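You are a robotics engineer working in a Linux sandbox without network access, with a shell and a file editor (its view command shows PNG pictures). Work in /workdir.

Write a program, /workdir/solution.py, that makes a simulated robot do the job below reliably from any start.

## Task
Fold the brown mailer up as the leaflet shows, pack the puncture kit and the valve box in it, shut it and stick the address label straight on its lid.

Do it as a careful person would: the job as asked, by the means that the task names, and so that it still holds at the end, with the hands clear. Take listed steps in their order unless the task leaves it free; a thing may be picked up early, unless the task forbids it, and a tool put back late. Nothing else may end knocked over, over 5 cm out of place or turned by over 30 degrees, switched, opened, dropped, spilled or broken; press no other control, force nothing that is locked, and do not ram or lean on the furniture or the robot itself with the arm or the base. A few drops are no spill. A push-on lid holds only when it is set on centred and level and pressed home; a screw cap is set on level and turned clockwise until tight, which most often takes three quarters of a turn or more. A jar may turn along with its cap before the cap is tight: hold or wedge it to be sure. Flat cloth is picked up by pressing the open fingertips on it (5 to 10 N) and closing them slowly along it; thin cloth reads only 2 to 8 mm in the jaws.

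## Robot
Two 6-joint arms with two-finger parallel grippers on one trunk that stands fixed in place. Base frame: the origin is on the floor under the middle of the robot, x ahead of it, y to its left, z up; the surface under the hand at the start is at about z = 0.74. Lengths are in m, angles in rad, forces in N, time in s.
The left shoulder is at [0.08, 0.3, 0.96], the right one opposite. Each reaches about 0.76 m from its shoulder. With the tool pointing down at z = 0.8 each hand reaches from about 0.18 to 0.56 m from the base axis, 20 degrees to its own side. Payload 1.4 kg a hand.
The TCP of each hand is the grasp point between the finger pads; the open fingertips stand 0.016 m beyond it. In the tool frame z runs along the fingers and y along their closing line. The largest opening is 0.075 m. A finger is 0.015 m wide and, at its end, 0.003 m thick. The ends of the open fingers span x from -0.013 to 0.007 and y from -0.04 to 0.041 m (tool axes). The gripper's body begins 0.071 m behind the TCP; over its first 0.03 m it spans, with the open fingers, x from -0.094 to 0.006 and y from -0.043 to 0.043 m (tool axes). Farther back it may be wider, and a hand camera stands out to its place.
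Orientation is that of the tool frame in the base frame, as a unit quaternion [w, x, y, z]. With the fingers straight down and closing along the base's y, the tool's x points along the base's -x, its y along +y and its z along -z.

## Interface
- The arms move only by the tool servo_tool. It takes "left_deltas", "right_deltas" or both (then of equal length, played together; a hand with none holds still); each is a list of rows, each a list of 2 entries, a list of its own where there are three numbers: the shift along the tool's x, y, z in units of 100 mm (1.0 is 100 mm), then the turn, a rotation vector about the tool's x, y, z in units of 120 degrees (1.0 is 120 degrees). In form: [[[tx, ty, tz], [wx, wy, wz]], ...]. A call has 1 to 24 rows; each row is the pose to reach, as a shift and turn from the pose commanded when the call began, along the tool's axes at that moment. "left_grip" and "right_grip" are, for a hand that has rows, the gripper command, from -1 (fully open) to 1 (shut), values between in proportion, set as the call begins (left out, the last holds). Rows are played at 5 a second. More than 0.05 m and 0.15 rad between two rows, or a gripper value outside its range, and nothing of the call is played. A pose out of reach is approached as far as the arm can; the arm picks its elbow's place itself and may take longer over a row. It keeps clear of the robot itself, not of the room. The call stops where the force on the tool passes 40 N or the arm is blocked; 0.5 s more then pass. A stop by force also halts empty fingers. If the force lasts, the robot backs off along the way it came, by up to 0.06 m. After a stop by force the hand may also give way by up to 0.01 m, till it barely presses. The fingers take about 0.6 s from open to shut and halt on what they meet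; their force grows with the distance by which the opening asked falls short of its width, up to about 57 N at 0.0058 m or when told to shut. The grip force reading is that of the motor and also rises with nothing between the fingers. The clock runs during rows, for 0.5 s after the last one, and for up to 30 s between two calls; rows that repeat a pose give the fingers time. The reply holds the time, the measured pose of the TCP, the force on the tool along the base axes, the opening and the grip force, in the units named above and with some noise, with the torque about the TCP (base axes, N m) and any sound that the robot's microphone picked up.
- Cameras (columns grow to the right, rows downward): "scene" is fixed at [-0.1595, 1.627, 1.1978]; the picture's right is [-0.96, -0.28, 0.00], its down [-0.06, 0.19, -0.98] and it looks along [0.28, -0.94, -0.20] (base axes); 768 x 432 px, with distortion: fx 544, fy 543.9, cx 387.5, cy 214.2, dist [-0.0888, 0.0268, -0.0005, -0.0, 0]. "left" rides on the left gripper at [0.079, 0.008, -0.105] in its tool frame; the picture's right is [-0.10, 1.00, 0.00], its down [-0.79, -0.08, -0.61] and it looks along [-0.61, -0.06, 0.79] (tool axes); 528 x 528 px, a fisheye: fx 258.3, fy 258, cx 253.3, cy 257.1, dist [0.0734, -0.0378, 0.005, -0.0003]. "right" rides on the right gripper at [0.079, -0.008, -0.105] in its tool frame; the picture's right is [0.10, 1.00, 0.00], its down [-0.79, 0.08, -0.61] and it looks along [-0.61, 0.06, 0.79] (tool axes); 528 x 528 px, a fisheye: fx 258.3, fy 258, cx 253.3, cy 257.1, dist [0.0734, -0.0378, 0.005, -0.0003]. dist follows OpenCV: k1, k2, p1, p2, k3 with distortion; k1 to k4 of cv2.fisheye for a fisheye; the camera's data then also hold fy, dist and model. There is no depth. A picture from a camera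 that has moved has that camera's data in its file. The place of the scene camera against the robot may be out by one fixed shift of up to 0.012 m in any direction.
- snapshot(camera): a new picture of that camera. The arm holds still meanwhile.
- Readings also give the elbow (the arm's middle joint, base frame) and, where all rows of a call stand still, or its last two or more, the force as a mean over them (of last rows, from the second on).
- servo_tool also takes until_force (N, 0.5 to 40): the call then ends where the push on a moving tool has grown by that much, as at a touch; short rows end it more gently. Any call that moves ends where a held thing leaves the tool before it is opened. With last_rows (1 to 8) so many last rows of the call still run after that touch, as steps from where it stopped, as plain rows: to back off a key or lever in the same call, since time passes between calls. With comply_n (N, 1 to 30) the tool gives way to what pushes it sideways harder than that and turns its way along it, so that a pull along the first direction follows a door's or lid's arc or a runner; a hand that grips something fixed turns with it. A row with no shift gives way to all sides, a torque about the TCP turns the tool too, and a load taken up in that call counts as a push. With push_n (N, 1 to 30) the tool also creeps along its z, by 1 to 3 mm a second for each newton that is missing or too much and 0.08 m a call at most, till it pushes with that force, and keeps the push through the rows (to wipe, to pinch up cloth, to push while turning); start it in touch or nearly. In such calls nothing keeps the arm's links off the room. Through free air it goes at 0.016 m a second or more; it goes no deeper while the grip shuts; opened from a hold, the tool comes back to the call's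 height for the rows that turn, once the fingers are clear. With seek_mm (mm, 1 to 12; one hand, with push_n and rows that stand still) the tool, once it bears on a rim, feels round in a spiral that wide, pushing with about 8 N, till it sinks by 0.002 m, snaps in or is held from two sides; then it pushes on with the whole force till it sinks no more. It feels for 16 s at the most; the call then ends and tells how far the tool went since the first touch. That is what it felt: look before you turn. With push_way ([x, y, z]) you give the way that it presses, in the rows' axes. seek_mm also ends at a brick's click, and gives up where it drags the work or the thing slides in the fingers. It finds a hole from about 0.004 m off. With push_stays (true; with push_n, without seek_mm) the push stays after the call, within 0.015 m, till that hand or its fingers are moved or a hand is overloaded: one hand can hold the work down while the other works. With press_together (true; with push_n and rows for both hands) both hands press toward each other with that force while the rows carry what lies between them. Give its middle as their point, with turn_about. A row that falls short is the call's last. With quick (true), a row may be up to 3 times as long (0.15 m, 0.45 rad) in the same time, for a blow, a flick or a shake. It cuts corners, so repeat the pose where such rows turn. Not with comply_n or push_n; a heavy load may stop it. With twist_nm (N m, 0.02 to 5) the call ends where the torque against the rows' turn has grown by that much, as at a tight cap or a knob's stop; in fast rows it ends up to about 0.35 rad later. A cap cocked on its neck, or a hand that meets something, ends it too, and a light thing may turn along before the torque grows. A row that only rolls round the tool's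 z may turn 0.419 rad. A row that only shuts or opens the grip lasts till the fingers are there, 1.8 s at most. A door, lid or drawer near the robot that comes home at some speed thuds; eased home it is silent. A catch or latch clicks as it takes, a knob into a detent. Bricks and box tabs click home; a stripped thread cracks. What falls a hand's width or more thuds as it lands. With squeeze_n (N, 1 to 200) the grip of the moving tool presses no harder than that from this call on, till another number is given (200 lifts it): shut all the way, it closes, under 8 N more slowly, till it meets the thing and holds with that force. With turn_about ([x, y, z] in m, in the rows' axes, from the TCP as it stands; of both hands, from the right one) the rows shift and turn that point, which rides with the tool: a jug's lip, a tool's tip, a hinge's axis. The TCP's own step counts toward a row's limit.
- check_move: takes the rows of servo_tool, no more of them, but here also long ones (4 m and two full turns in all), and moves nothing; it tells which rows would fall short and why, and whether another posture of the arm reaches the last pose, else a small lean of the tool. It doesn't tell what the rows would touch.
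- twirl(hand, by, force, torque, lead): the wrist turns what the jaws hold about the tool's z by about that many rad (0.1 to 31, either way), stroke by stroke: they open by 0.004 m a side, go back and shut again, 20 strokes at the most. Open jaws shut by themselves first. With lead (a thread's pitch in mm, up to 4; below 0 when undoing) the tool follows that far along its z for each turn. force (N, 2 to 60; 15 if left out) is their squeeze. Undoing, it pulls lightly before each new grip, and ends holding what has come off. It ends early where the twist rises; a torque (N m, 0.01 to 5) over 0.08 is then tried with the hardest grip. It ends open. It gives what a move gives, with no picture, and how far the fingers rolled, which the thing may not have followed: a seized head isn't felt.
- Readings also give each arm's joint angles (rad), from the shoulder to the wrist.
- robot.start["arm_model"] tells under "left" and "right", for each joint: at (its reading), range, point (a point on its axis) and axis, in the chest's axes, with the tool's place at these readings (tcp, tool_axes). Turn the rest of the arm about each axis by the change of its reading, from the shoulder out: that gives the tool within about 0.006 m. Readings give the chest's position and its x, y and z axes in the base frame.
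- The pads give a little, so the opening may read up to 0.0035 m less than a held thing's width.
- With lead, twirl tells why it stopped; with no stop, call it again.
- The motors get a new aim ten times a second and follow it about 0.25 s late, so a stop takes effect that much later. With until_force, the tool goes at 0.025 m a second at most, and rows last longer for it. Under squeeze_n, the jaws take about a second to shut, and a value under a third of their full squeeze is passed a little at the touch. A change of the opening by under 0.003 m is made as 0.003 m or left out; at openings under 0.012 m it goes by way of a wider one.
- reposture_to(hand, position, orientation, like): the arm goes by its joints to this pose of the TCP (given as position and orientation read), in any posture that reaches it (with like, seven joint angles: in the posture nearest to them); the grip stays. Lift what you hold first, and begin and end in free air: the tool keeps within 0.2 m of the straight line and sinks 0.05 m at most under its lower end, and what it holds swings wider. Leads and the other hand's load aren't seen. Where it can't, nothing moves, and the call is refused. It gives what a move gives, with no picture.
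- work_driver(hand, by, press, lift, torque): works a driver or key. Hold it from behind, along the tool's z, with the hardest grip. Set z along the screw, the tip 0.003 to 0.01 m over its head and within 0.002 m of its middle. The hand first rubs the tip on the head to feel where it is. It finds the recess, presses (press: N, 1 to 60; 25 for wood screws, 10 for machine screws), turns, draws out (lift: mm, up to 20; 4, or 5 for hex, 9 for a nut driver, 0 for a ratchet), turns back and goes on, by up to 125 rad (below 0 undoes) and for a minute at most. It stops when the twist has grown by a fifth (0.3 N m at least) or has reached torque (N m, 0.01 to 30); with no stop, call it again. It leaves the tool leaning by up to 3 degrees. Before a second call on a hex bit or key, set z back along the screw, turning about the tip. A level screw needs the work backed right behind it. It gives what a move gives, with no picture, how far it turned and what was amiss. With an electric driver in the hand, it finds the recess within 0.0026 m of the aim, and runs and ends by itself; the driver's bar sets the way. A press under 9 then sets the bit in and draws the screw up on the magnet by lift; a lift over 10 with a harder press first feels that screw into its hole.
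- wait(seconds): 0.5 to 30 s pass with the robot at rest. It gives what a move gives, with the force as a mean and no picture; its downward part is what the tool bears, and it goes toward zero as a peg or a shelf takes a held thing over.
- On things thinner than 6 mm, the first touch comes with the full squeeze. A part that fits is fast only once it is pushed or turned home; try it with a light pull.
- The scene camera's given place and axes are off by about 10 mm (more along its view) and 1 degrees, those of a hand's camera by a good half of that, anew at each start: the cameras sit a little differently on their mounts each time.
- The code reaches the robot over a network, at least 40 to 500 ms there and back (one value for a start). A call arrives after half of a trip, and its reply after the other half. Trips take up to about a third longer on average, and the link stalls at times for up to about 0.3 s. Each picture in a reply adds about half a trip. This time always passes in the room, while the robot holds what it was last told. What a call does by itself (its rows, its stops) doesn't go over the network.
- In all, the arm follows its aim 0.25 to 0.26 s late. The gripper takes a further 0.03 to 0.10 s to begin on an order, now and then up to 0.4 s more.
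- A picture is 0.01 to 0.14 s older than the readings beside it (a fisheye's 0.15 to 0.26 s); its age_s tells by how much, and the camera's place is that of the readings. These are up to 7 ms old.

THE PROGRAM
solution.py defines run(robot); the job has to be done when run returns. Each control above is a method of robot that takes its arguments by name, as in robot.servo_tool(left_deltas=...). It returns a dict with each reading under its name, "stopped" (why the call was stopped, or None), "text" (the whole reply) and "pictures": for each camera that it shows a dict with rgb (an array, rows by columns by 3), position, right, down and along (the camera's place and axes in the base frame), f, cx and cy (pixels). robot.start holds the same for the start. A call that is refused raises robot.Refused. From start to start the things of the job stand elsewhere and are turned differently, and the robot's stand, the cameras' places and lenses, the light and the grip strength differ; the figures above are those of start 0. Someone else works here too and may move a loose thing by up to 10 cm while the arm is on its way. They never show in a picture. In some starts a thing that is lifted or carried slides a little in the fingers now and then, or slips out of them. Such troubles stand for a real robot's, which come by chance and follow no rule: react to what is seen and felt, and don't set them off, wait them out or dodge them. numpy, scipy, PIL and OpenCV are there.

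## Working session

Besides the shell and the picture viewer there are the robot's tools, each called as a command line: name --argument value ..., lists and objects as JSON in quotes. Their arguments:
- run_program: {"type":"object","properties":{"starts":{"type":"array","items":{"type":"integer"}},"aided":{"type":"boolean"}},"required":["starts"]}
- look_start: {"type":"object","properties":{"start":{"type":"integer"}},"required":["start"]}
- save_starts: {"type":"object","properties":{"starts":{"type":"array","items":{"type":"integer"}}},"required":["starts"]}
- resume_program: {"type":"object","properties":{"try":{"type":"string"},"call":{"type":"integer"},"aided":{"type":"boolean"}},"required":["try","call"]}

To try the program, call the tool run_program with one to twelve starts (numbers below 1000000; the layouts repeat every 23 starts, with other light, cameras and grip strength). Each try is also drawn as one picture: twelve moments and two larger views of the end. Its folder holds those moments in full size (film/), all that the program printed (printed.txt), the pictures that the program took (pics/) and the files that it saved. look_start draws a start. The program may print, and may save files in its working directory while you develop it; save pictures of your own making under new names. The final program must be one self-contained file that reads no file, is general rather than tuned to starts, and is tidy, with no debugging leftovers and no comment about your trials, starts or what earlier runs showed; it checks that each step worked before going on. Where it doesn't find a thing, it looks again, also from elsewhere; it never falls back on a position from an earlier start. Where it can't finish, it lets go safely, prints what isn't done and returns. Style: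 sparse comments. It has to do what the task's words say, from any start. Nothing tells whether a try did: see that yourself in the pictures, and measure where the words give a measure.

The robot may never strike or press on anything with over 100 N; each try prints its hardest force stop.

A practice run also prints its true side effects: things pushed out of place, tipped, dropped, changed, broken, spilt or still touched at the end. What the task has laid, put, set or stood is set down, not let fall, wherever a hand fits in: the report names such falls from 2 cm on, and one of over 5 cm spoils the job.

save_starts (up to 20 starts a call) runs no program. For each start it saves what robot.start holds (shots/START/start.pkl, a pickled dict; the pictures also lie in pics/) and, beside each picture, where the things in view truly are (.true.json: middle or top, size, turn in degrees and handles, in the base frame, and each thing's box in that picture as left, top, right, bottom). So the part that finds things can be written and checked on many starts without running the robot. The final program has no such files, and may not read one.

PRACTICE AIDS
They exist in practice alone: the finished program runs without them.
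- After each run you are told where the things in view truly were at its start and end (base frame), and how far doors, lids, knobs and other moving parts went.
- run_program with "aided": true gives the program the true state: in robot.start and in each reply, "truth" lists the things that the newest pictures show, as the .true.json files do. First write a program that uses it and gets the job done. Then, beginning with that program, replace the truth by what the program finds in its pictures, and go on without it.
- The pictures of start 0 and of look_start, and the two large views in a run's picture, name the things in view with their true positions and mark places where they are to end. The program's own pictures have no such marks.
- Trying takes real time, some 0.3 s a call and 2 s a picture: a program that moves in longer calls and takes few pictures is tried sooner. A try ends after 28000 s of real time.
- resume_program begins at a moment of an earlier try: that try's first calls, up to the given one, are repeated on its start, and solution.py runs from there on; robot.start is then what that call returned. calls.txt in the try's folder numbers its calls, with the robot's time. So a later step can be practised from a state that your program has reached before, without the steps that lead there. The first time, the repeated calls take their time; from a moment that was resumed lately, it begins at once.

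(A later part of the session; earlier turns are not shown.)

```bash
cd /workdir/dev && wc -l *.py && cat build.sh && cat e19.py && cat x_common.py && cat p0_dev.py
```

```text
    24 dry.py
    32 e15.py
    38 e16.py
    17 e17.py
    28 e18.py
     7 e19.py
    22 fitarm.py
    53 fitcol.py
    45 geo.py
    23 lay.py
    22 meas.py
    48 off.py
    51 p0_dev.py
   377 p1_arm.py
   466 p2_eyes.py
   222 p3_room.py
   228 p4_plan.py
   754 p5_steps.py
   123 p6_survey.py
   366 p7_job.py
    13 pics.py
    18 show.py
    66 vis0.py
    27 vt.py
    36 vw.py
    58 x_common.py
  3164 total
#!/bin/bash
# build.sh main.py [run mark]
cd /workdir/dev
cat p1_arm.py p0_dev.py p[2-9]_*.py x_common.py $1 > ../solution.py
if [ -n "$2" ]; then f=$(ls ../runs/$(printf %03d $2)_*/$3.pkl); echo "RESUME = '$(base64 -w0 $f)'" >> ../solution.py; echo $f; grep -h "MARK $3" $(dirname $f)/log.txt; fi
python3 -c "import ast;ast.parse(open('../solution.py').read())"
def main():
    if not RESUME: J.survey(); J.calibrate(); mark("cal"); J.n = 0
    while True:
        J.n = getattr(J, "n", 0) + 1
        if J.n > 70 or not J.advance(): break
        mark("m%d" % J.n)
    J.let_go(); print("done", J.n)


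RESUME = None
def tilt(R): return "b", np.round(-R[:, 2], 2).tolist(), "cam", np.round(R[:, 0], 2).tolist()
def describe(plan):
    def d(w):
        if w is None: return ""
        if isinstance(w, Key): return f"{np.round(w.tip.reshape(-1, 3)[0] * 1e3)} {hpl(w.R.reshape(-1, 3, 3)[0])}"
        if isinstance(w, tuple) and len(w) == 4 and isinstance(w[0], tuple): return str(w[1:])
        if isinstance(w, tuple) and len(w) == 2 and isinstance(w[0], Key): return " ".join("%d/%d/%d" % hpl(R) for R in w[0].R[::2])
        if isinstance(w, np.ndarray): return str(hpl(w))
        if hasattr(w, "__dict__"): return str([v for k, v in vars(w).items() if np.isscalar(v)])
        return str([d(v) if hasattr(v, "__dict__") else v for v in w])
    return d(plan.way) + " seat " + d(plan.seat)
def hpl(R):
    h, l, p = Rotation.from_matrix(R @ DOWN.T).as_euler("ZXY", degrees=True); return round(h), round(-p), round(l)
def errors(job):
    x = job.eyes.x; t = true_pose() if "brown mailer" in TRUTH else x[:3]
    bad = {k: (round(job.eyes.angle(k)), round(TRUTH[k]["now"])) for k in NAMES[1:] if k in FRESH and abs(job.eyes.angle(k) - TRUTH[k]["now"]) > 2.5}
    return "off", (x[:2] - t[:2]) * 1e3, "%.1f" % deg(wrap(x[2] - t[2])), bad
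def report(job, share, views=()):
    log("  fit %.2f" % share, [int(v.expected) for v in views], *errors(job))
def sync(job, before, share):
    if TRUTH: peek()
    log("  SEEN %.2f" % share, job.state[:3] * (1e3, 1e3, deg(1)), {k: round(job.eyes.angle(k)) for k, i in list(INDEX.items())[1:] if abs(job.eyes.angle(k) - deg(before[2 + i])) > 2}, *errors(job), "clicks", job.body.clicks)
    true = bent(job.state, **{k: TRUTH[k]["now"] for k in NAMES[1:] if k in TRUTH})
    pickle.dump(dict(sync=true, seen=job.state, before=before, truth=dict(TRUTH)), open("s_%04d.pkl" % CALLS[0], "wb"))
def record(eyes, view, picture):
    if not CALLS[0]: return
    d = {k: v for k, v in vars(view).items() if k not in ("rgb", "arm", "clear", "backdrop")}
    pickle.dump(dict(view=d, side=view.arm.side, mount=view.arm.mount, png=cv2.imencode(".png", np.asarray(picture["rgb"]))[1], clear=np.packbits(view.clear),
                     x=eyes.x, P=eyes.P, truth=dict(TRUTH), fresh=list(FRESH), why=sys._getframe(2).f_code.co_name), open("v_%04d.pkl" % CALLS[0], "wb"))
def peek(camera="scene"):
    B.robot.snapshot(camera=camera)
def mark(name):
    J.body.robot = None
    for v in E.lens.values(): v.rgb = None
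    import sys, types
    m = sys.modules.setdefault(Job.__module__, types.ModuleType(Job.__module__))
    for k, v in list(globals().items()):
        if isinstance(v, type) and not hasattr(m, k): setattr(m, k, v)
    pickle.dump((CALLS[0], J, dict(TRUTH), dict(LASTT)), open(name + ".pkl", "wb"))
    J.body.robot = SPY
    log("MARK", name, CALLS[0])
def run(robot):
    global B, E, J, SPY
    SPY = Spy(robot)
    if RESUME:
        import base64, io
        class U(pickle.Unpickler):
            def find_class(s, m, n): return globals()[n] if n in globals() and not m.startswith("numpy") else super().find_class(m, n)
        CALLS[0], J, t, l = U(io.BytesIO(base64.b64decode(RESUME))).load()
        TRUTH.update(t); LASTT.update(l); J.body.robot = SPY
    else:
        J = Job(SPY)
    B, E = J.body, J.eyes
    try: main()
    finally: pickle.dump(REC, open('rec.pkl', 'wb'))


# DEV-ONLY helpers
import pickle, time, sys
FRESH = []
np.set_printoptions(precision=1, suppress=True, linewidth=220)
LOG = open("log.txt", "w")
REC = []
TRUTH = {}
CALLS = [0]
def log(*a): print(*a, file=LOG, flush=True)
def trace(body, arms):
    r = body.reply
    sh = E.shape if "E" in globals() else None
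    for arm in arms:
        p, R = arm.pose
        RM = rz(E.x[2])
        log(CALLS[0], arm.name[0], RM.T @ (p - [E.x[0], E.x[1], TABLE]) * 1e3, "e", RM.T @ (p - arm.aim[0]) * 1e3, "F", np.round(RM.T @ arm.force), "g %.1f/%.0f" % (arm.gap * 1e3, r[arm.name + "_grasp_force"]), ("w" + str(deg(RM.T @ rotvec(R @ arm.aim[1].T)))) if norm(rotvec(R @ arm.aim[1].T)) > 0.025 else "", angles(r) if arm is arms[-1] else "")
        REC.append((CALLS[0], arm.name, inverse(arm.side, *arm.command), arm.q.copy(), arm.way.copy(), arm.lead.copy(), arm.push.copy(), arm.force.copy()))
    extra = [l for l in r["text"].split("\n") if not l.startswith(("time_s", "left_", "right_", "chest", "left joints", "stops so far", "right joints", "head pan"))]
    if extra or r["stopped"]: log("   !!", r["stopped"], extra)
TNAME = {"front wall": "front", "back wall": "back", "lid": "lid", "tuck flap": "tuck"}
for s_, e_ in (("right", "_r"), ("left", "_l")):
    for a_, b_ in (("front ear", "front_ear"), ("back ear", "back_ear"), ("outer wall", "outer"), ("wall top", "top"), ("inner wall", "inner"), ("lid wing", "wing")): TNAME[s_ + " " + a_] = b_ + e_
LASTT = {}
def angles(r):
    out = []
    for t in r.get("truth") or []:
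        if t["name"][13:] in TNAME:
            k, v = TNAME[t["name"][13:]], round(t["now"])
            if abs(LASTT.get(k, 0) - v) >= 1: out.append(f"{k}={v}"); LASTT[k] = v
        elif t["name"] in ("brown mailer", "puncture kit", "valve box", "address label"):
            v = (round(t["centre"][0] * 1e3), round(t["centre"][1] * 1e3), round(t["centre"][2] * 1e3), round(t["yaw"]), t["tilt"])
            if LASTT.get(t["name"]) != v: out.append(f"{t['name'].split()[-1]}={v}"); LASTT[t["name"]] = v
    return " ".join(out)
class Spy:
    def __init__(s, robot):
        s.robot = robot; s.start = robot.start; s.Refused = robot.Refused; s.note(robot.start)
    def note(s, r):
        FRESH.clear()
        for t in r.get("truth") or []:
            k = TNAME.get(t["name"][13:], t["name"]) if t["name"].startswith("brown") else t["name"]; TRUTH[k] = t; FRESH.append(k)
    def __getattr__(s, name):
        def call(**kw):
            r = getattr(s.robot, name)(**kw); CALLS[0] += 1; s.note(r)
            if name == "snapshot":
                log(CALLS[0], "snap", kw["camera"], angles(r))
            return r
        return call
def true_pose():
    t = TRUTH["brown mailer"]; return vec(t["centre"][0], t["centre"][1], rad(t["yaw"]))
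```

```bash
cd /workdir/dev && cat p7_job.py
```

```text
# ---------------------------------------------------------------- the job

# Hand poses (x, y, z, heading, pitch) from which the table is seen, as for the left hand.
TOURS = (((0.27, 0.34, 0.97, 0, 0), (0.33, 0.33, 1.03, 0, 15), (0.42, 0.2, 1.04, -20, 35), (0.36, 0.05, 1.0, -35, 20)),
         ((0.28, 0.46, 0.94, 30, 0), (0.43, 0.42, 0.96, 10, 15), (0.45, 0.12, 0.96, -30, 25), (0.3, 0.14, 0.95, -40, 0)))


class Hands:
    """Moves and looks in the mailer's frame."""

    def __init__(self, robot):
        self.body = Body(robot)
        self.eyes = Eyes(self.body)
        self.room = Room(self.body, self.eyes)
        self.chance = np.random.default_rng(0)

    @property
    def state(self):
        return self.eyes.x[:STATE].copy()

    def look(self, arm, reaches=(12, 8, 5, 3, 3)):
        """Refine the belief by a picture, which is to show the mailer where it is believed."""
        view, before = self.room.set_off(self.eyes.view(arm)), self.state
        share = self.eyes.fit([view], reaches)
        report(self, share, [view])  # DEV
        if share < MATCH:
            belief = self.eyes.x.copy(), self.eyes.P.copy()
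            self.eyes.search([view], before)
            share = self.eyes.fit([view], reaches[-3:])
            report(self, share, [view])  # DEV
            if travel(before[:3], self.state[:3]) > 0.02:
                raise Moved("mailer")
            if share < MATCH:
                self.eyes.x, self.eyes.P = belief
        return view

    def follow(self, arm, keys, speed, grip=None, **options):
        turn = rz(self.state[2])
        path = [(*placed(key, self.state), key.push @ turn.T) for key in keys]
        self.body.play({arm: path}, speed, {arm: 1 - 2 * keys[0].gap / WIDE if grip is None else grip}, **options)

    def bear(self, arm, keys, speed=0.05, most=20):
        """Follow the keys against a resistance, pushing harder or softer than they say as it turns out to need."""
        extra = 0
        for key in keys:
            force = np.clip(norm(key.push[0]) + extra, 0.01, most)
            self.follow(arm, [key._replace(push=key.push * force / norm(key.push[0]))], speed)
            extra = force + np.clip(0.8 * arm.shortfall(unit(arm.push[0])), -3, 3) - norm(key.push[0])
            log("    bear %.1f" % force)  # DEV

    def squeeze(self, arm, force):
        self.body.play({arm: [(*arm.aim, arm.push)]}, grips={arm: 1}, rest=8, squeeze_n=force)

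    def unclasp(self, arm, gap):
        arm.cargo = None
        self.body.play({arm: [(*arm.aim, arm.push)]}, grips={arm: 1 - 2 * gap * MM / WIDE}, rest=3, squeeze_n=200)

    def dwell(self, seconds):
        self.body.take(self.body.robot.wait(seconds=seconds))

    def approach(self, arm, key):
        """Bring the hand to a key in free air, and set it right by a look from there."""
        self.room.go(arm, *placed(key, self.state), key.gap)
        self.body.settle(arm)
        view = self.look(arm)
        self.follow(arm, [key], 0.03)
        self.body.settle(arm)
        return view

    def park(self, arm):
        if norm(arm.aim[0] - self.room.home(arm)[0]) > 0.02:
            self.room.go(arm, *self.room.home(arm))
        if arm.adrift:
            self.body.resync(arm)

    def leave(self, arm, by=20 * MM * UP):
        tip, R = arm.aim
        self.body.play({arm: [(tip, R), (tip + by, R)]}, 0.05)
        self.eyes.moved(2 * MM, 1)

    def tour(self, looks):
        views = []
        for arm in self.body.arms:
            self.park(self.room.other(arm))
            for x, y, z, heading, pitch in looks:
                pose = vec(x, y * arm.side, z), tool(heading * arm.side, pitch)
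                if self.room.clearance(arm, inverse(arm.side, *pose), WIDE) > 0.03:
                    self.room.go(arm, *pose, WIDE, 0.2)
                    views.append(self.eyes.view(arm))
        return views

    def seek(self, name, find, views=()):
        """Find a thing in the views, or else in new ones."""
        found = find(views) if views else None
        for looks in TOURS[bool(views):]:
            if found is None:
                found = find(self.tour(looks))
        if found is None:
            raise GiveUp(f"the {name} is nowhere to be seen")
        return found

    def lookout(self, arm, known):
        """The hand's pose from which a picture would add most to what is known, and what would then be known."""
        shape, view = self.eyes.shape, copy(self.eyes.lens[arm])
        middles = np.array([contour.mean(0) for contour in shape.contours])
        doubt = np.diag(self.eyes.P)[2:STATE - 1] + 1e-4
        target = (middles.mean(0) + doubt @ middles / doubt.sum()) / 2
        R = np.vstack([TILTS] * 3)
        tips = target - np.repeat((0.24, 0.3, 0.36), len(TILTS))[:, None] * R[..., 2] - R @ arm.mount[0]
        q = inverse(arm.side, tips, R)
        some = np.flatnonzero(leeway(q) > 0.1)
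        options = [(-np.inf, self.room.home(arm), known)]
        for k in self.chance.permutation(some[self.room.clearance(arm, q[some], arm.gap) > 0.035])[:60]:
            view.p, view.R = tips[k] + R[k] @ arm.mount[0], R[k] @ arm.mount[1]
            then = known + self.eyes.telling(self.room.set_off(view, hide=False))
            worth = np.linalg.slogdet(np.eye(STATE) + self.eyes.P[:STATE, :STATE] @ then)[1]
            options.append((worth - 0.4 * np.abs(q[k] - arm.q).max(), (tips[k], R[k]), then))
        return max(options, key=lambda option: option[0])[1:]

    def inspect(self, before):
        """Look the mailer over with both hands' cameras, from more places if need be; before is its state at the last time."""
        views, known = [], 0
        for attempt in range(3):
            for arm in sorted(self.body.arms, key=lambda arm: -norm(arm.aim[0] - self.room.home(arm)[0])):
                pose, known = self.lookout(arm, known)
                self.room.go(arm, *pose, speed=0.18)
                views.append(self.room.set_off(self.eyes.view(arm)))
            self.eyes.search(views, before, wide=attempt > 0)
            share = self.eyes.fit(views, (6, 4, 3, 3))
            sync(self, before, share)  # DEV
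            if share > 0.7 - 0.07 * attempt:
                return views
        raise GiveUp("the mailer doesn't look as it should")


class Job(Hands):
    def __init__(self, robot):
        super().__init__(robot)
        self.label, self.packed = None, {}
        self.tries, self.done, self.angles = Counter(), set(), {}
        self.goal, self.shifts = None, 0

    def find_mailer(self, views):
        for pose in blank_poses(views):
            self.eyes.moved(0.02, 5, pose)
            share = self.eyes.fit(views, (30, 22, 16, 10, 6, 4, 3))
            report(self, share)  # DEV
            if share > MATCH:
                return pose

    def survey(self):
        views = self.tour(TOURS[0])
        self.seek("mailer", self.find_mailer, views)
        self.room.table, leaflet = find_table(views, self.eyes.shape)
        if leaflet:
            self.room.blocks["leaflet"] = leaflet
        self.locate("label", views)
        for name in BOXES:
            self.locate(name, views)

    def locate(self, name, views=()):
        if name == "label":
            self.label = label = self.seek(name, partial(find_label, table=self.room.table), views)
            self.room.blocks["feeder"] = Block(*label.centre[:2] + 0.016 * rz(label.yaw)[:2, 1], label.yaw, (0.125, 0.148, 0.08))
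        else:
            self.room.blocks[name] = self.seek(name, partial(find_box, name=name, table=self.room.table), views)

    def calibrate(self):
        """Look at the flat blank from close by, with the hands turned this way and that."""
        for arm in self.body.arms[::-1]:
            self.park(self.room.other(arm))
            side, middle = vec(1, arm.side, 1), self.eyes.shape.at("base", 0, 40)
            for offset, turn in (((0.05, 0.08, 0.1), (-70, 15, 0)), ((0, 0.05, 0.09), (20, 20, -20)), ((0, 0.02, 0.05), (-40, 20, 0))):
                R = tool(*turn * vec(arm.side, 1, arm.side))
                tips = np.linspace(middle + side * offset, side * (0.4, 0.2, TABLE + offset[2]), 20)
                q = inverse(arm.side, tips, np.array([R] * 20))
                fine = (leeway(q) > 0.1) & (self.room.clearance(arm, q, 0.0) > 0.02)
                if fine.any():
                    self.room.go(arm, tips[fine.argmax()], R, 0.0)
                    self.look(arm, (20, 14, 8, 5, 3, 3))

    def put_aside(self, name, floor, way):
        """Set a box down where it is farthest out of the way, and easy to take up later."""
        block, others = self.room.blocks[name], self.room.without(name).blocks.values()
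        spots = []
        for x, y in product(np.arange(0.28, 0.58, 0.025), np.arange(0.3, 0.54, 0.025)):
            spot = Block(x, y, np.arctan2(y - 0.3, x), 2 * block.half)
            outline = spot.outline()
            ease = min(floor.distance(way, outline).min() - 0.02, self.room.on_table(outline).min() - 0.01,
                       *[other.distance(outline).min() - 0.02 for other in others])
            cost = 0.03 * max(0.48 - y, 0) + 0.06 * max(abs(x - 0.42) - 0.06, 0) + 0.5 * max(0.015 - ease, 0)
            if ease > 0:
                spots.append(Move.spot(self.state, *spot.pose, cost))
        spots.sort(key=lambda spot: spot[2])
        plan = Move(self.state, name, block, spots[:16], Move.LIFT, (-15, 0, 15, 30)).best(self.room, self.state) if spots else None
        log("PLAN aside", name, len(spots), plan and (plan.score * 1e3, plan.way and plan.way[1:]))  # DEV
        if not plan or plan.score < 0:
            raise Snag(f"the {name} can't be put aside")
        plan.step.perform(self, *plan[2:])

    def shift(self, way):
        """Take the mailer as far along the way as one grip allows."""
        kind = Carry if self.eyes.angle("front") > 60 > self.eyes.angle("lid") else Slide
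        options = []
        for share in (1, 0.7, 0.5, 0.35, 0.2):
            options.append(kind(self.room, self.state, way[:max(int(share * len(way)), 2)]))
            if options[-1].score > 0.014:
                break
        best = max(options, key=lambda option: option.score + 0.01 * travel(way[0], option.poses[-1]))
        log("PLAN", kind.__name__, "%.1f" % (best.score * 1e3), way[0] * (1e3, 1e3, deg(1)), best.poses[-1] * (1e3, 1e3, deg(1)), len(best.poses), len(way))  # DEV
        if best.score < 0:
            raise Snag("the mailer can't be shifted")
        best.do(self)

    def make_room(self, steps):
        """Shift the mailer, or a box that is in its way, if that gives the steps room that they lack."""
        self.shifts += 1
        if self.shifts > 8 or lack_of_room(steps, self.room, self.state, 4 * MM) <= (0 if self.goal is None else 3 * MM):
            return False
        floor = Floor(self.room.without(*BOXES), self.state)
        self.goal = floor.place_for(steps) if self.goal is None else self.goal
        way = floor.way_to(self.goal) if travel(floor.start, self.goal) > 0.008 else floor.start[None]
        room = {name: floor.distance(way, self.room.blocks[name].outline()).min() for name in BOXES if name not in self.packed}
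        nearest = min(room, key=room.get, default=None)
        if nearest and (room[nearest] < 0.02 and len(way) > 1 or room[nearest] < 0.07 and
                        lack_of_room(steps, self.room, way[-1]) > max(lack_of_room(steps, floor.room, way[-1]), 0) + 3 * MM):
            self.put_aside(nearest, floor, way)
        elif len(way) > 1:
            self.shift(way)
        else:
            return False
        return True

    def perform(self, step):
        plan, self.goal, self.shifts = step.best(self.room, self.state), None, 0
        step = plan.step
        self.tries[type(step), step.name] += 1
        log("PLAN", type(step).__name__, step.name, "%.1f" % (plan.score * 1e3), plan.arm and plan.arm.name, describe(plan))  # DEV
        if self.tries[type(step), step.name] > 5 or plan.score < -5 * MM:
            raise GiveUp(f"the step '{type(step).__name__.lower()} {step.name}' doesn't come off")
        try:
            step.perform(self, *plan[2:])
        except Snag:
            for name in step.after:
                self.eyes.loosen(name, 30)
            raise
        self.done.add((type(step), step.name))
        self.angles[type(step), step.name] = step.angle

    def overbend(self, kind, name, angle, rest, most):
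        """How far to bend a crease so that it springs back to rest: further, if the last time left it a little short."""
        short = rest - self.eyes.angle(name)
        return min(self.angles.get((kind, name), angle) + ((kind, name) in self.done and 0 < short < 25) * min(short / 0.6, 12), most)

    def rolled(self, end):
        outer, top, inner = (self.eyes.angle(name + end) for name in ("outer", "top", "inner"))
        return outer > 78 and outer + top + inner > 250

    def fold_walls(self):
        state, angle, bend = self.state, self.eyes.angle, self.overbend
        if angle("back") < 24 or angle("front") < 7:
            prised = bent(state, front=max(10, angle("front")))
            tilted = bent(prised, back=max(35, angle("back")))
            return ([Prise(state, bend(Prise, "front", 28, 11, 45))] * int(angle("front") < 7)
                    + [Tilt(prised, bend(Tilt, "back", 82, 34, 90))] * int(angle("back") < 24)
                    + [Front(tilted, 140), Back(bent(tilted, front=82), 150)])
        if angle("front") < 66 and max(angle("front_ear_l"), angle("front_ear_r")) < 30:
            return [Front(state, bend(Front, "front", 140, 80, 150))]
        if angle("back") < 70 and max(angle("back_ear_l"), angle("back_ear_r")) < 30:
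            return [Back(state, bend(Back, "back", 150, 85, 156))]
        for name in ("front_ear_l", "front_ear_r", "back_ear_l", "back_ear_r"):
            if angle(name) < 75:
                return [Ear(state, name, bend(Ear, name, 150, 88, 160))]

    def roll_sides(self):
        state = self.state
        for end, other in (("_r", "_l"), ("_l", "_r")):
            if not self.rolled(end):
                stood = self.tries[Pinch, "back_ear_l"] + self.tries[Pinch, "back_ear_r"]
                if self.eyes.angle("back") < 84 - 2 * stood and not self.rolled(other):
                    return [Either(*[Pinch([state], "back_ear" + e, [(s * 110, 82), (s * 118, 82)], wall="back") for s, e in ((1, "_r"), (-1, "_l"))])]
                self.done.discard((Seat, "top" + end))
                return [Roll(state, end)]
            if (Seat, "top" + end) not in self.done:
                return [Seat(state, end)]

    def pack_boxes(self):
        for name in BOXES:
            if name not in self.packed:
                x = [place - np.sign(place) * 58 for place in self.packed.values()] + [29]
                return [Pack(self.state, name, self.room.blocks[name], np.clip(x[0], -36, 36))]

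    def shut_lid(self):
        state, angle = self.state, self.eyes.angle
        if angle("lid") < 20:
            for name in ("wing_r", "wing_l"):
                if angle(name) < 85 - 2 * self.tries[Wing, name]:
                    return [Wing(state, name, self.overbend(Wing, name, 150, 90, 160))]
            if angle("tuck") < 35:
                return [Crease(state, 92)]
        if angle("lid") < 72:
            return [Either(Shut(state, 1), Shut(state, -1)), Label(bent(state, lid=90, tuck=90), self.label)]
        if (Dab, "lid") not in self.done or angle("lid") < 86 - self.tries[Dab, "lid"]:
            return [Dab(state, "lid", [(0, -45)], 10, 70)]

    def stick_label(self):
        if (Label, "label") not in self.done:
            return [Label(self.state, self.label)]
        if (Dab, "label") not in self.done:
            return [Dab(self.state, "label", [(Label.ACROSS, y) for y in (48, 29, 10, -10, -29, -48)], 8, 44)]

    def next_steps(self):
        """The leaflet's next step by how the mailer lies now, followed by others that are to have room in the same place."""
        if self.eyes.angle("rock") > 8:
            return [Flatten(self.state)]
        sides_up = self.rolled("_r") or self.rolled("_l")
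        return (not sides_up and self.fold_walls()) or self.roll_sides() or self.pack_boxes() or self.shut_lid() or self.stick_label()

    def take_stock(self, before):
        """See how the mailer and the boxes lie."""
        for name in NAMES[1:]:
            held = any(self.rolled(end) and name in [part + end for part in ("front_ear", "back_ear")] + ["front", "back"] for end in ("_r", "_l"))
            hidden = held or name in ("tuck", "wing_r", "wing_l") and self.eyes.angle("lid") > 80
            self.eyes.loosen(name, 0.5 if hidden else 6 if self.eyes.angle(name) > 5 else 2)
        views = self.inspect(before)
        for name in BOXES:
            if name not in self.packed:
                seen = find_box(views, name, self.room.table)
                if name not in self.room.blocks or seen and norm(seen.centre - self.room.blocks[name].centre) > 0.02:
                    self.locate(name, views)
                x, y, _ = rz(-self.state[2]) @ (self.room.blocks[name].centre - self.eyes.shape.t[0]) / MM
                if self.rolled("_r") and self.rolled("_l") and abs(x) < 55 and abs(y) < 40:
                    self.packed[name] = x
                    del self.room.blocks[name]

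    def let_go(self):
        """Open the hands where they are, and draw them back."""
        for arm in sorted(self.body.arms, key=lambda arm: not arm.adrift):
            if norm(arm.aim[0] - self.room.home(arm)[0]) > 0.02:
                arm.push = SLACK
                self.unclasp(arm, arm.gap / MM + 14 if arm.grip > 0.9 and arm.gap > MM or arm.cargo is not None else arm.gap / MM)
                if self.room.clearance(arm, inverse(arm.side, *arm.aim), arm.gap) < 0.01:
                    self.leave(arm, -0.035 * arm.aim[1][:, 2])
        for arm in self.body.arms:
            self.park(arm)

    def advance(self):
        """Take one step on; False when none is left."""
        before = self.state
        try:
            steps = self.next_steps()
            if not steps:
                return False
            if not self.make_room(steps):
                self.perform(steps[0])
        except Snag as snag:
            print("trying again:", type(snag).__name__.lower(), snag)
            log("SNAG", type(snag).__name__, snag)  # DEV
            self.let_go()
            if isinstance(snag, Missing):
                self.room.blocks.pop(str(snag), None)
                self.locate(str(snag))
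        self.take_stock(before)
        return True
```

```bash
cd /workdir/dev && cat p1_arm.py
```

```text
"""Fold the mailer, pack it, shut it and label it."""
import re
from collections import Counter, namedtuple
from copy import copy
from functools import cached_property, partial
from heapq import heappop, heappush
from itertools import product

import cv2
import numpy as np
from scipy.ndimage import map_coordinates
from scipy.optimize import minimize
from scipy.sparse import coo_matrix
from scipy.sparse.csgraph import dijkstra
from scipy.spatial.transform import Rotation

MM = 1e-3
TABLE = 0.74
HANDS = ("left", "right")
UP = np.array([0.0, 0.0, 1.0])
DOWN = np.diag([-1.0, 1.0, -1.0])
SLACK = np.zeros((2, 3))


class Snag(Exception):
    """A move didn't go as planned."""


class Moved(Snag):
    """A thing is no longer where the plan had it."""


class Missing(Snag):
    """A thing has to be looked for."""


class GiveUp(Exception):
    """The job can't be finished."""


def vec(*a):
    return np.array(a, float)


def norm(v):
    return np.linalg.norm(v, axis=-1)


def unit(v):
    return v / np.maximum(norm(v), 1e-12)[..., None]


def about(k, angle):
    """Rotation matrices about axis k, for one angle or an array of them."""
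    i, j = (k + 1) % 3, (k + 2) % 3
    R = np.zeros(np.shape(angle) + (3, 3))
    R[..., k, k] = 1
    R[..., i, i] = R[..., j, j] = np.cos(angle)
    R[..., j, i] = np.sin(angle)
    R[..., i, j] = -R[..., j, i]
    return R


rx, ry, rz = (partial(about, k) for k in range(3))


def apply(R, v):
    return (R @ v[..., None])[..., 0]


def rot(w):
    return cv2.Rodrigues(np.asarray(w, float))[0]


def rotvec(R):
    return Rotation.from_matrix(R).as_rotvec()


rad, deg = np.radians, np.degrees


def polar(angle):
    return vec(np.cos(rad(angle)), np.sin(rad(angle)))


def wrench(force, at=(0, 0, 0)):
    """A force, and its torque about the point from which at is measured."""
    return np.array([force, np.cross(at, force)], float)


def tool(heading=0.0, pitch=0.0, lean=0.0):
    """Fingers down, the gripper's bulge toward heading; pitch swings the fingertips that way, lean to its left."""
    return rz(rad(heading)) @ rx(rad(lean)) @ ry(-rad(pitch)) @ DOWN


# ---------------------------------------------------------------- arms

UPPER, FORE, BEND, WRIST = 0.264, 0.25224, 0.24017, 0.0739
TIP = vec(0, 0, 0.016)
HAND = vec(0.044, 0, 0.1666) + TIP
LOW = vec(-2.58, -1.535, 0.035, -1.535, 0.035, -2.059)
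HIGH = vec(3.02, 2.059, 3.054, 1.535, 3.106, 2.059)
STIFFNESS = vec(80, 80, 80, 14, 20, 10)
# The give beyond the motors, which the readings don't show.
FLEX = vec(1.3, 1.3, 2, 13, 15, 10) * 1e-3
FRICTION = vec(4.2, 12, 10, 6.5, 5.5, 6) * 1e-3
# Per arm: joint offsets, sag, backlash, camera shift, camera turn.
CAL_MEAN = np.r_[np.zeros(6), FLEX, 3e-3, 1e-3, 1e-3, 3e-3, 2e-3, 7e-3, np.zeros(6)]
CAL_SD = np.r_[[0.03] * 6, 1e-5, 1e-3, 2e-3, 8e-3, 0.01, 6e-3, [2e-3] * 5, 3e-3, [3.5e-3] * 3, [7e-3] * 3]


def foot(side):
    return vec(0.06, 0.3 * side, 0.96)


def chain(side, q):
    """A point on each joint's axis, the axes, and the tool's orientation; side is 1 (left) or -1 (right)."""
    Z = rz(-side * q[..., 0])
    shoulder = foot(side) + 0.02 * Z[..., 0]
    elbow = shoulder + UPPER * (Z @ ry(q[..., 1]))[..., 2]
    knuckle = elbow + FORE * (Z @ ry(q[..., 1] + q[..., 2] - BEND))[..., 2]
    A = Z @ ry(q[..., 1] + q[..., 2] + q[..., 3])
    wrist = knuckle + WRIST * A[..., 2]
    R = A @ rx(-side * (q[..., 4] - np.pi / 2)) @ rz(-side * q[..., 5])
    points = np.stack([shoulder - 0.02 * Z[..., 0], shoulder, elbow, knuckle, wrist, wrist], -2)
    return points, np.stack([-side * Z[..., 2], Z[..., 1], Z[..., 1], Z[..., 1], -side * A[..., 0], -side * R[..., 2]], -2), R


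def forward(side, q):
    """Fingertip pose for joint angles q."""
    points, _, R = chain(side, q)
    return points[..., 5, :] + R @ HAND, R


def inverse(side, tip, R):
    """Joint angles for a fingertip pose; the elbow is left straight where it is out of reach."""
    w = tip - R @ HAND - foot(side)
    heading = np.arctan2(w[..., 1], w[..., 0])
    B = rz(-heading) @ R
    c = np.arctan2(B[..., 0, 2], B[..., 2, 2]) % (2 * np.pi)
    C = ry(-c) @ B
    r, z = norm(w[..., :2]) - 0.02 - WRIST * np.sin(c), w[..., 2] - WRIST * np.cos(c)
    e = np.arccos(np.clip((r * r + z * z - UPPER ** 2 - FORE ** 2) / (2 * UPPER * FORE), -1, 1))
    a = np.arctan2(r, z) - np.arctan2(FORE * np.sin(e), UPPER + FORE * np.cos(e))
    return np.stack([-side * heading, a, e + BEND, c - a - e - BEND,
                     np.pi / 2 - side * np.arctan2(-C[..., 1, 2], C[..., 2, 2]),
                     -side * np.arctan2(-C[..., 0, 1], C[..., 0, 0])], -1)


def leeway(q):
    """How far the joints are from their stops and the elbow from straight, in rad."""
    return np.minimum(np.minimum(q - LOW, HIGH - q).min(-1), (q[..., 2] - BEND) / 4 - 0.02)


def joint_axes(side, q):
    return chain(side, q)[:2]


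def jacobian(side, q, point):
    points, axes = joint_axes(side, q)
    return np.cross(axes, point - points).T


def joint_loads(side, q, push):
    points, axes, R = chain(side, q)
    lever = (points[..., 5, :] + R @ HAND)[..., None, :] - points
    return (axes * (np.cross(lever, push[..., :1, :]) + push[..., 1:, :])).sum(-1)


def gravity_torque(side, q):
    points, axes = joint_axes(side, q)
    tip, R = forward(side, q)
    centres = [(points[k] + points[k + 1]) / 2 for k in (1, 2, 3)] + [points[4], tip + R @ vec(-0.044, 0, -0.126)]
    torque = np.zeros(6)
    for k, (mass, centre) in enumerate(zip((1.47, 0.98, 0.47, 0.4, 0.8), centres)):
        torque[:k + 2] += 9.81 * mass * np.cross(axes, centre - points)[:k + 2, 2]
    return torque


class Arm:
    def __init__(self, name, start):
        self.name, self.side = name, 1 if name == "left" else -1
        self.cal = CAL_MEAN.copy()
        self.way = np.zeros(6)
        self.bias = np.zeros(6)
        self.lead = np.zeros(6)
        self.push, self.load = SLACK, np.zeros(6)
        self.grip, self.adrift, self.cargo = -1.0, False, None
        model, picture = start["arm_model"][name], start["pictures"][name]
        R = Rotation.from_matrix(np.array(model["tool_axes"]).T).as_matrix()
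        tip = np.array(model["tcp"]) + vec(0, 0, 0.96) + R @ TIP
        self.command = tip, R
        self.q = inverse(self.side, tip, R)
        self.aim = self.command
        view = View(picture)
        self.mount = R.T @ (view.p - tip), R.T @ view.R
        self.read(start)

    def read(self, reply):
        q = np.array(reply[self.name + "_joint angles"])[[0, 1, 3, 4, 5, 6]]
        tip, R = forward(self.side, q)
        tcp = tip - R @ TIP
        J = jacobian(self.side, q, tcp)
        q = q + J.T @ np.linalg.solve(J @ J.T + 0.02 * np.eye(3), np.array(reply[self.name + "_position"]) - tcp)
        step = q - self.q
        self.way = np.clip(self.way + np.where(np.abs(step) > 0.0015, step / 0.005, 0), -1, 1)
        self.q = q
        self.gap = reply[self.name + "_finger_gap"]
        self.force = np.array(reply[self.name + "_force"])

    def slack(self, q, way, cal=None):
        """True joint angles less those read."""
        cal = self.cal if cal is None else cal
        return cal[:6] - cal[6:12] * gravity_torque(self.side, q) - cal[12:18] * way

    @property
    def pose(self):
        return forward(self.side, self.q + self.slack(self.q, self.way) - FLEX * self.load)

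    @property
    def tip(self):
        return self.pose[0]

    def reaches(self, tip, R, margin=0.1):
        return leeway(inverse(self.side, tip, R)) > margin

    def joints_for(self, tip, R):
        q = inverse(self.side, tip, R)
        if leeway(q) < -0.019:
            raise Snag(f"the {self.name} hand can't reach {np.round(tip, 3)}")
        return q - self.slack(q, 0)

    def commands(self, poses, pushes):
        """Commanded poses that make the soft, sticky joints follow the given true poses."""
        wanted = [self.joints_for(*self.aim)] + [self.joints_for(*pose) for pose in poses]
        out = []
        for k, (pose, push) in enumerate(zip(poses, pushes), 1):
            self.lead = np.clip(self.lead + (wanted[k] - wanted[k - 1]) / 0.001, -1, 1)
            self.load = joint_loads(self.side, wanted[k], push)
            q = wanted[k] + self.lead * (0.9 * FRICTION + self.cal[12:18]) + self.bias + self.load * (1 / STIFFNESS + FLEX)
            out.append(np.clip(q, LOW + 0.004, HIGH - 0.004))
        self.aim, self.push = poses[-1], pushes[-1]
        return [forward(self.side, q) for q in out]

    def rows(self, commands):
        tip0, R0 = self.command
        tcp0 = tip0 - R0 @ TIP
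        return [[list(R0.T @ (tip - R @ TIP - tcp0) / 0.1), list(rotvec(R0.T @ R) / rad(120))] for tip, R in commands]

    def lose_command(self):
        """After a call that was cut short, take the command to lie where the arm is."""
        self.command = forward(self.side, self.q)
        self.push, self.load, self.lead = SLACK, np.zeros(6), np.zeros(6)
        self.aim, self.adrift = self.pose, True

    def shortfall(self, way):
        """The further force along way that would bring the fingertip to its aim."""
        give = ((jacobian(self.side, self.q, self.aim[0]).T @ way) ** 2 / STIFFNESS).sum()
        return (self.aim[0] - self.tip) @ way / give

    def miss(self):
        """Joint angles still to go to the aim."""
        return self.joints_for(*self.aim) + self.cal[12:18] * self.way - self.q


def resample(tracks, speed, rest=1):
    """Equal-length tracks of (tip, R, push) waypoints, cut into rows that ease in and out."""
    spans = np.full(len(tracks[0]) - 1, 1e-3)
    for track in tracks:
        for k, (a, b) in enumerate(zip(track, track[1:])):
            spans[k] = max(spans[k], norm(b[0] - a[0]) / (speed / 5), norm(rotvec(a[1].T @ b[1])) / min(speed + 0.03, 0.11),
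                           norm(b[2] - a[2]) @ vec(0.4, 5))
    marks = np.r_[0, np.cumsum(spans)]
    ramp = min(speed / 0.03, marks[-1] ** 0.5)
    count = int(np.ceil(marks[-1] + ramp))
    pace = np.minimum(1, np.minimum(np.arange(count) + 1, count - np.arange(count)) / (ramp + 1))
    along = np.r_[np.cumsum(pace) / pace.sum() * marks[-1], [marks[-1]] * rest]
    out = []
    for track in tracks:
        rows = []
        for s in along:
            k = min(np.searchsorted(marks, s, side="right") - 1, len(spans) - 1)
            t, a, b = (s - marks[k]) / spans[k], track[k], track[k + 1]
            rows.append((a[0] + t * (b[0] - a[0]), a[1] @ rot(t * rotvec(a[1].T @ b[1])), a[2] + t * (b[2] - a[2])))
        out.append(rows)
    return out


class Body:
    """Both arms, moved in true fingertip poses."""

    def __init__(self, robot):
        self.robot = robot
        self.left, self.right = self.arms = [Arm(name, robot.start) for name in HANDS]
        self.reply, self.clicks = robot.start, 0

    def take(self, reply):
        for arm in self.arms:
            arm.read(reply)
        self.reply = reply
        self.clicks += reply["text"].count("click")

    def play(self, paths, speed=0.12, grips=None, rest=1, **options):
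        """paths: arm -> waypoints (tip, R[, push]); a push is the wrench that the fingertip is to exert."""
        arms = list(paths)
        tracks = [[(*arm.aim, arm.push)] + [(w[0], w[1], w[2] if len(w) > 2 else SLACK) for w in paths[arm]]
                  for arm in arms]
        commands = {arm: arm.commands([r[:2] for r in rows], [r[2] for r in rows])
                    for arm, rows in zip(arms, resample(tracks, speed, rest))}
        for arm, grip in (grips or {}).items():
            arm.grip = float(np.clip(grip, -1, 1))
        return self.send(commands, **options)

    def send(self, commands, again=3, **options):
        count = len(next(iter(commands.values())))
        for part in np.array_split(np.arange(count), -(-count // 24)):
            call = dict(options)
            for arm, poses in commands.items():
                call[arm.name + "_deltas"] = arm.rows([poses[k] for k in part])
                call[arm.name + "_grip"] = arm.grip
                arm.command = poses[part[-1]]
            self.take(self.robot.servo_tool(**call))
            trace(self, list(commands))  # DEV
            stopped = self.reply["stopped"]
            row = re.search(r"row (\d+).*left the tool", stopped or "")
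            if row and again and all(arm.cargo is None for arm in self.arms):
                return self.send(self.rejoin(commands, part[min(int(row[1]), len(part)) - 1]), again - 1, **options)
            if stopped or "out of reach" in self.reply["text"]:
                for arm in self.arms if stopped else commands:
                    arm.lose_command()
                raise Snag(stopped or "out of reach")

    def rejoin(self, commands, row):
        """A stop has reset both arms' commands: the rows that lead back to them and go on from the given one."""
        rest = {arm: commands[arm][row:] if arm in commands else [arm.command] for arm in self.arms}
        for arm in self.arms:
            arm.command, arm.adrift = forward(arm.side, arm.q), True
        back = resample([[(*arm.command, SLACK), (*rest[arm][0], SLACK)] for arm in self.arms], 0.06, 0)
        count = max(map(len, rest.values()))
        return {arm: [r[:2] for r in rows] + (rest[arm] * count)[:count] for arm, rows in zip(self.arms, back)}

    def resync(self, arm):
        """In free air: make the robot's commanded pose the one that is reckoned with here."""
        tip, R = arm.command = forward(arm.side, arm.q)
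        self.take(self.robot.reposture_to(hand=arm.name, position=list(tip - R @ TIP), like=self.reply[arm.name + "_joint angles"],
                                          orientation=list(np.roll(Rotation.from_matrix(R).as_quat(), 1))))
        arm.aim, arm.bias, arm.adrift = arm.pose, np.zeros(6), False

    def move(self, arm, tip, R=None, push=(0, 0, 0), grip=None, **options):
        R = arm.aim[1] if R is None else R
        return self.play({arm: [(tip, R, wrench(push))]}, grips=None if grip is None else {arm: grip}, **options)

    def shift(self, arm, by, **options):
        return self.move(arm, arm.aim[0] + by, **options)

    def settle(self, *arms, within=2.5 * MM, tries=2):
        """In free air: nudge each joint on through its friction till the fingertip is at its aim."""
        for _ in range(tries):
            commands = {}
            for arm in arms:
                if norm(arm.tip - arm.aim[0]) < within:
                    continue
                miss = arm.miss()
                moving = np.abs(miss) > 0.0012
                onward = moving & (np.sign(miss) == np.sign(arm.lead))
                arm.bias = np.clip(arm.bias + np.where(onward, 0.8, 0.4 * moving) * miss, -0.012, 0.012)
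                arm.lead = np.where(moving, np.sign(miss), arm.lead)
                commands[arm] = arm.commands([arm.aim], [arm.push]) * 2
            if not commands:
                break
            self.send(commands)

    def rebase(self, arm, cal):
        """A new calibration; the aim is renamed so that the arm stays put."""
        q = arm.joints_for(*arm.aim)
        arm.cal = cal
        arm.aim = forward(arm.side, q + arm.slack(q, 0))
```

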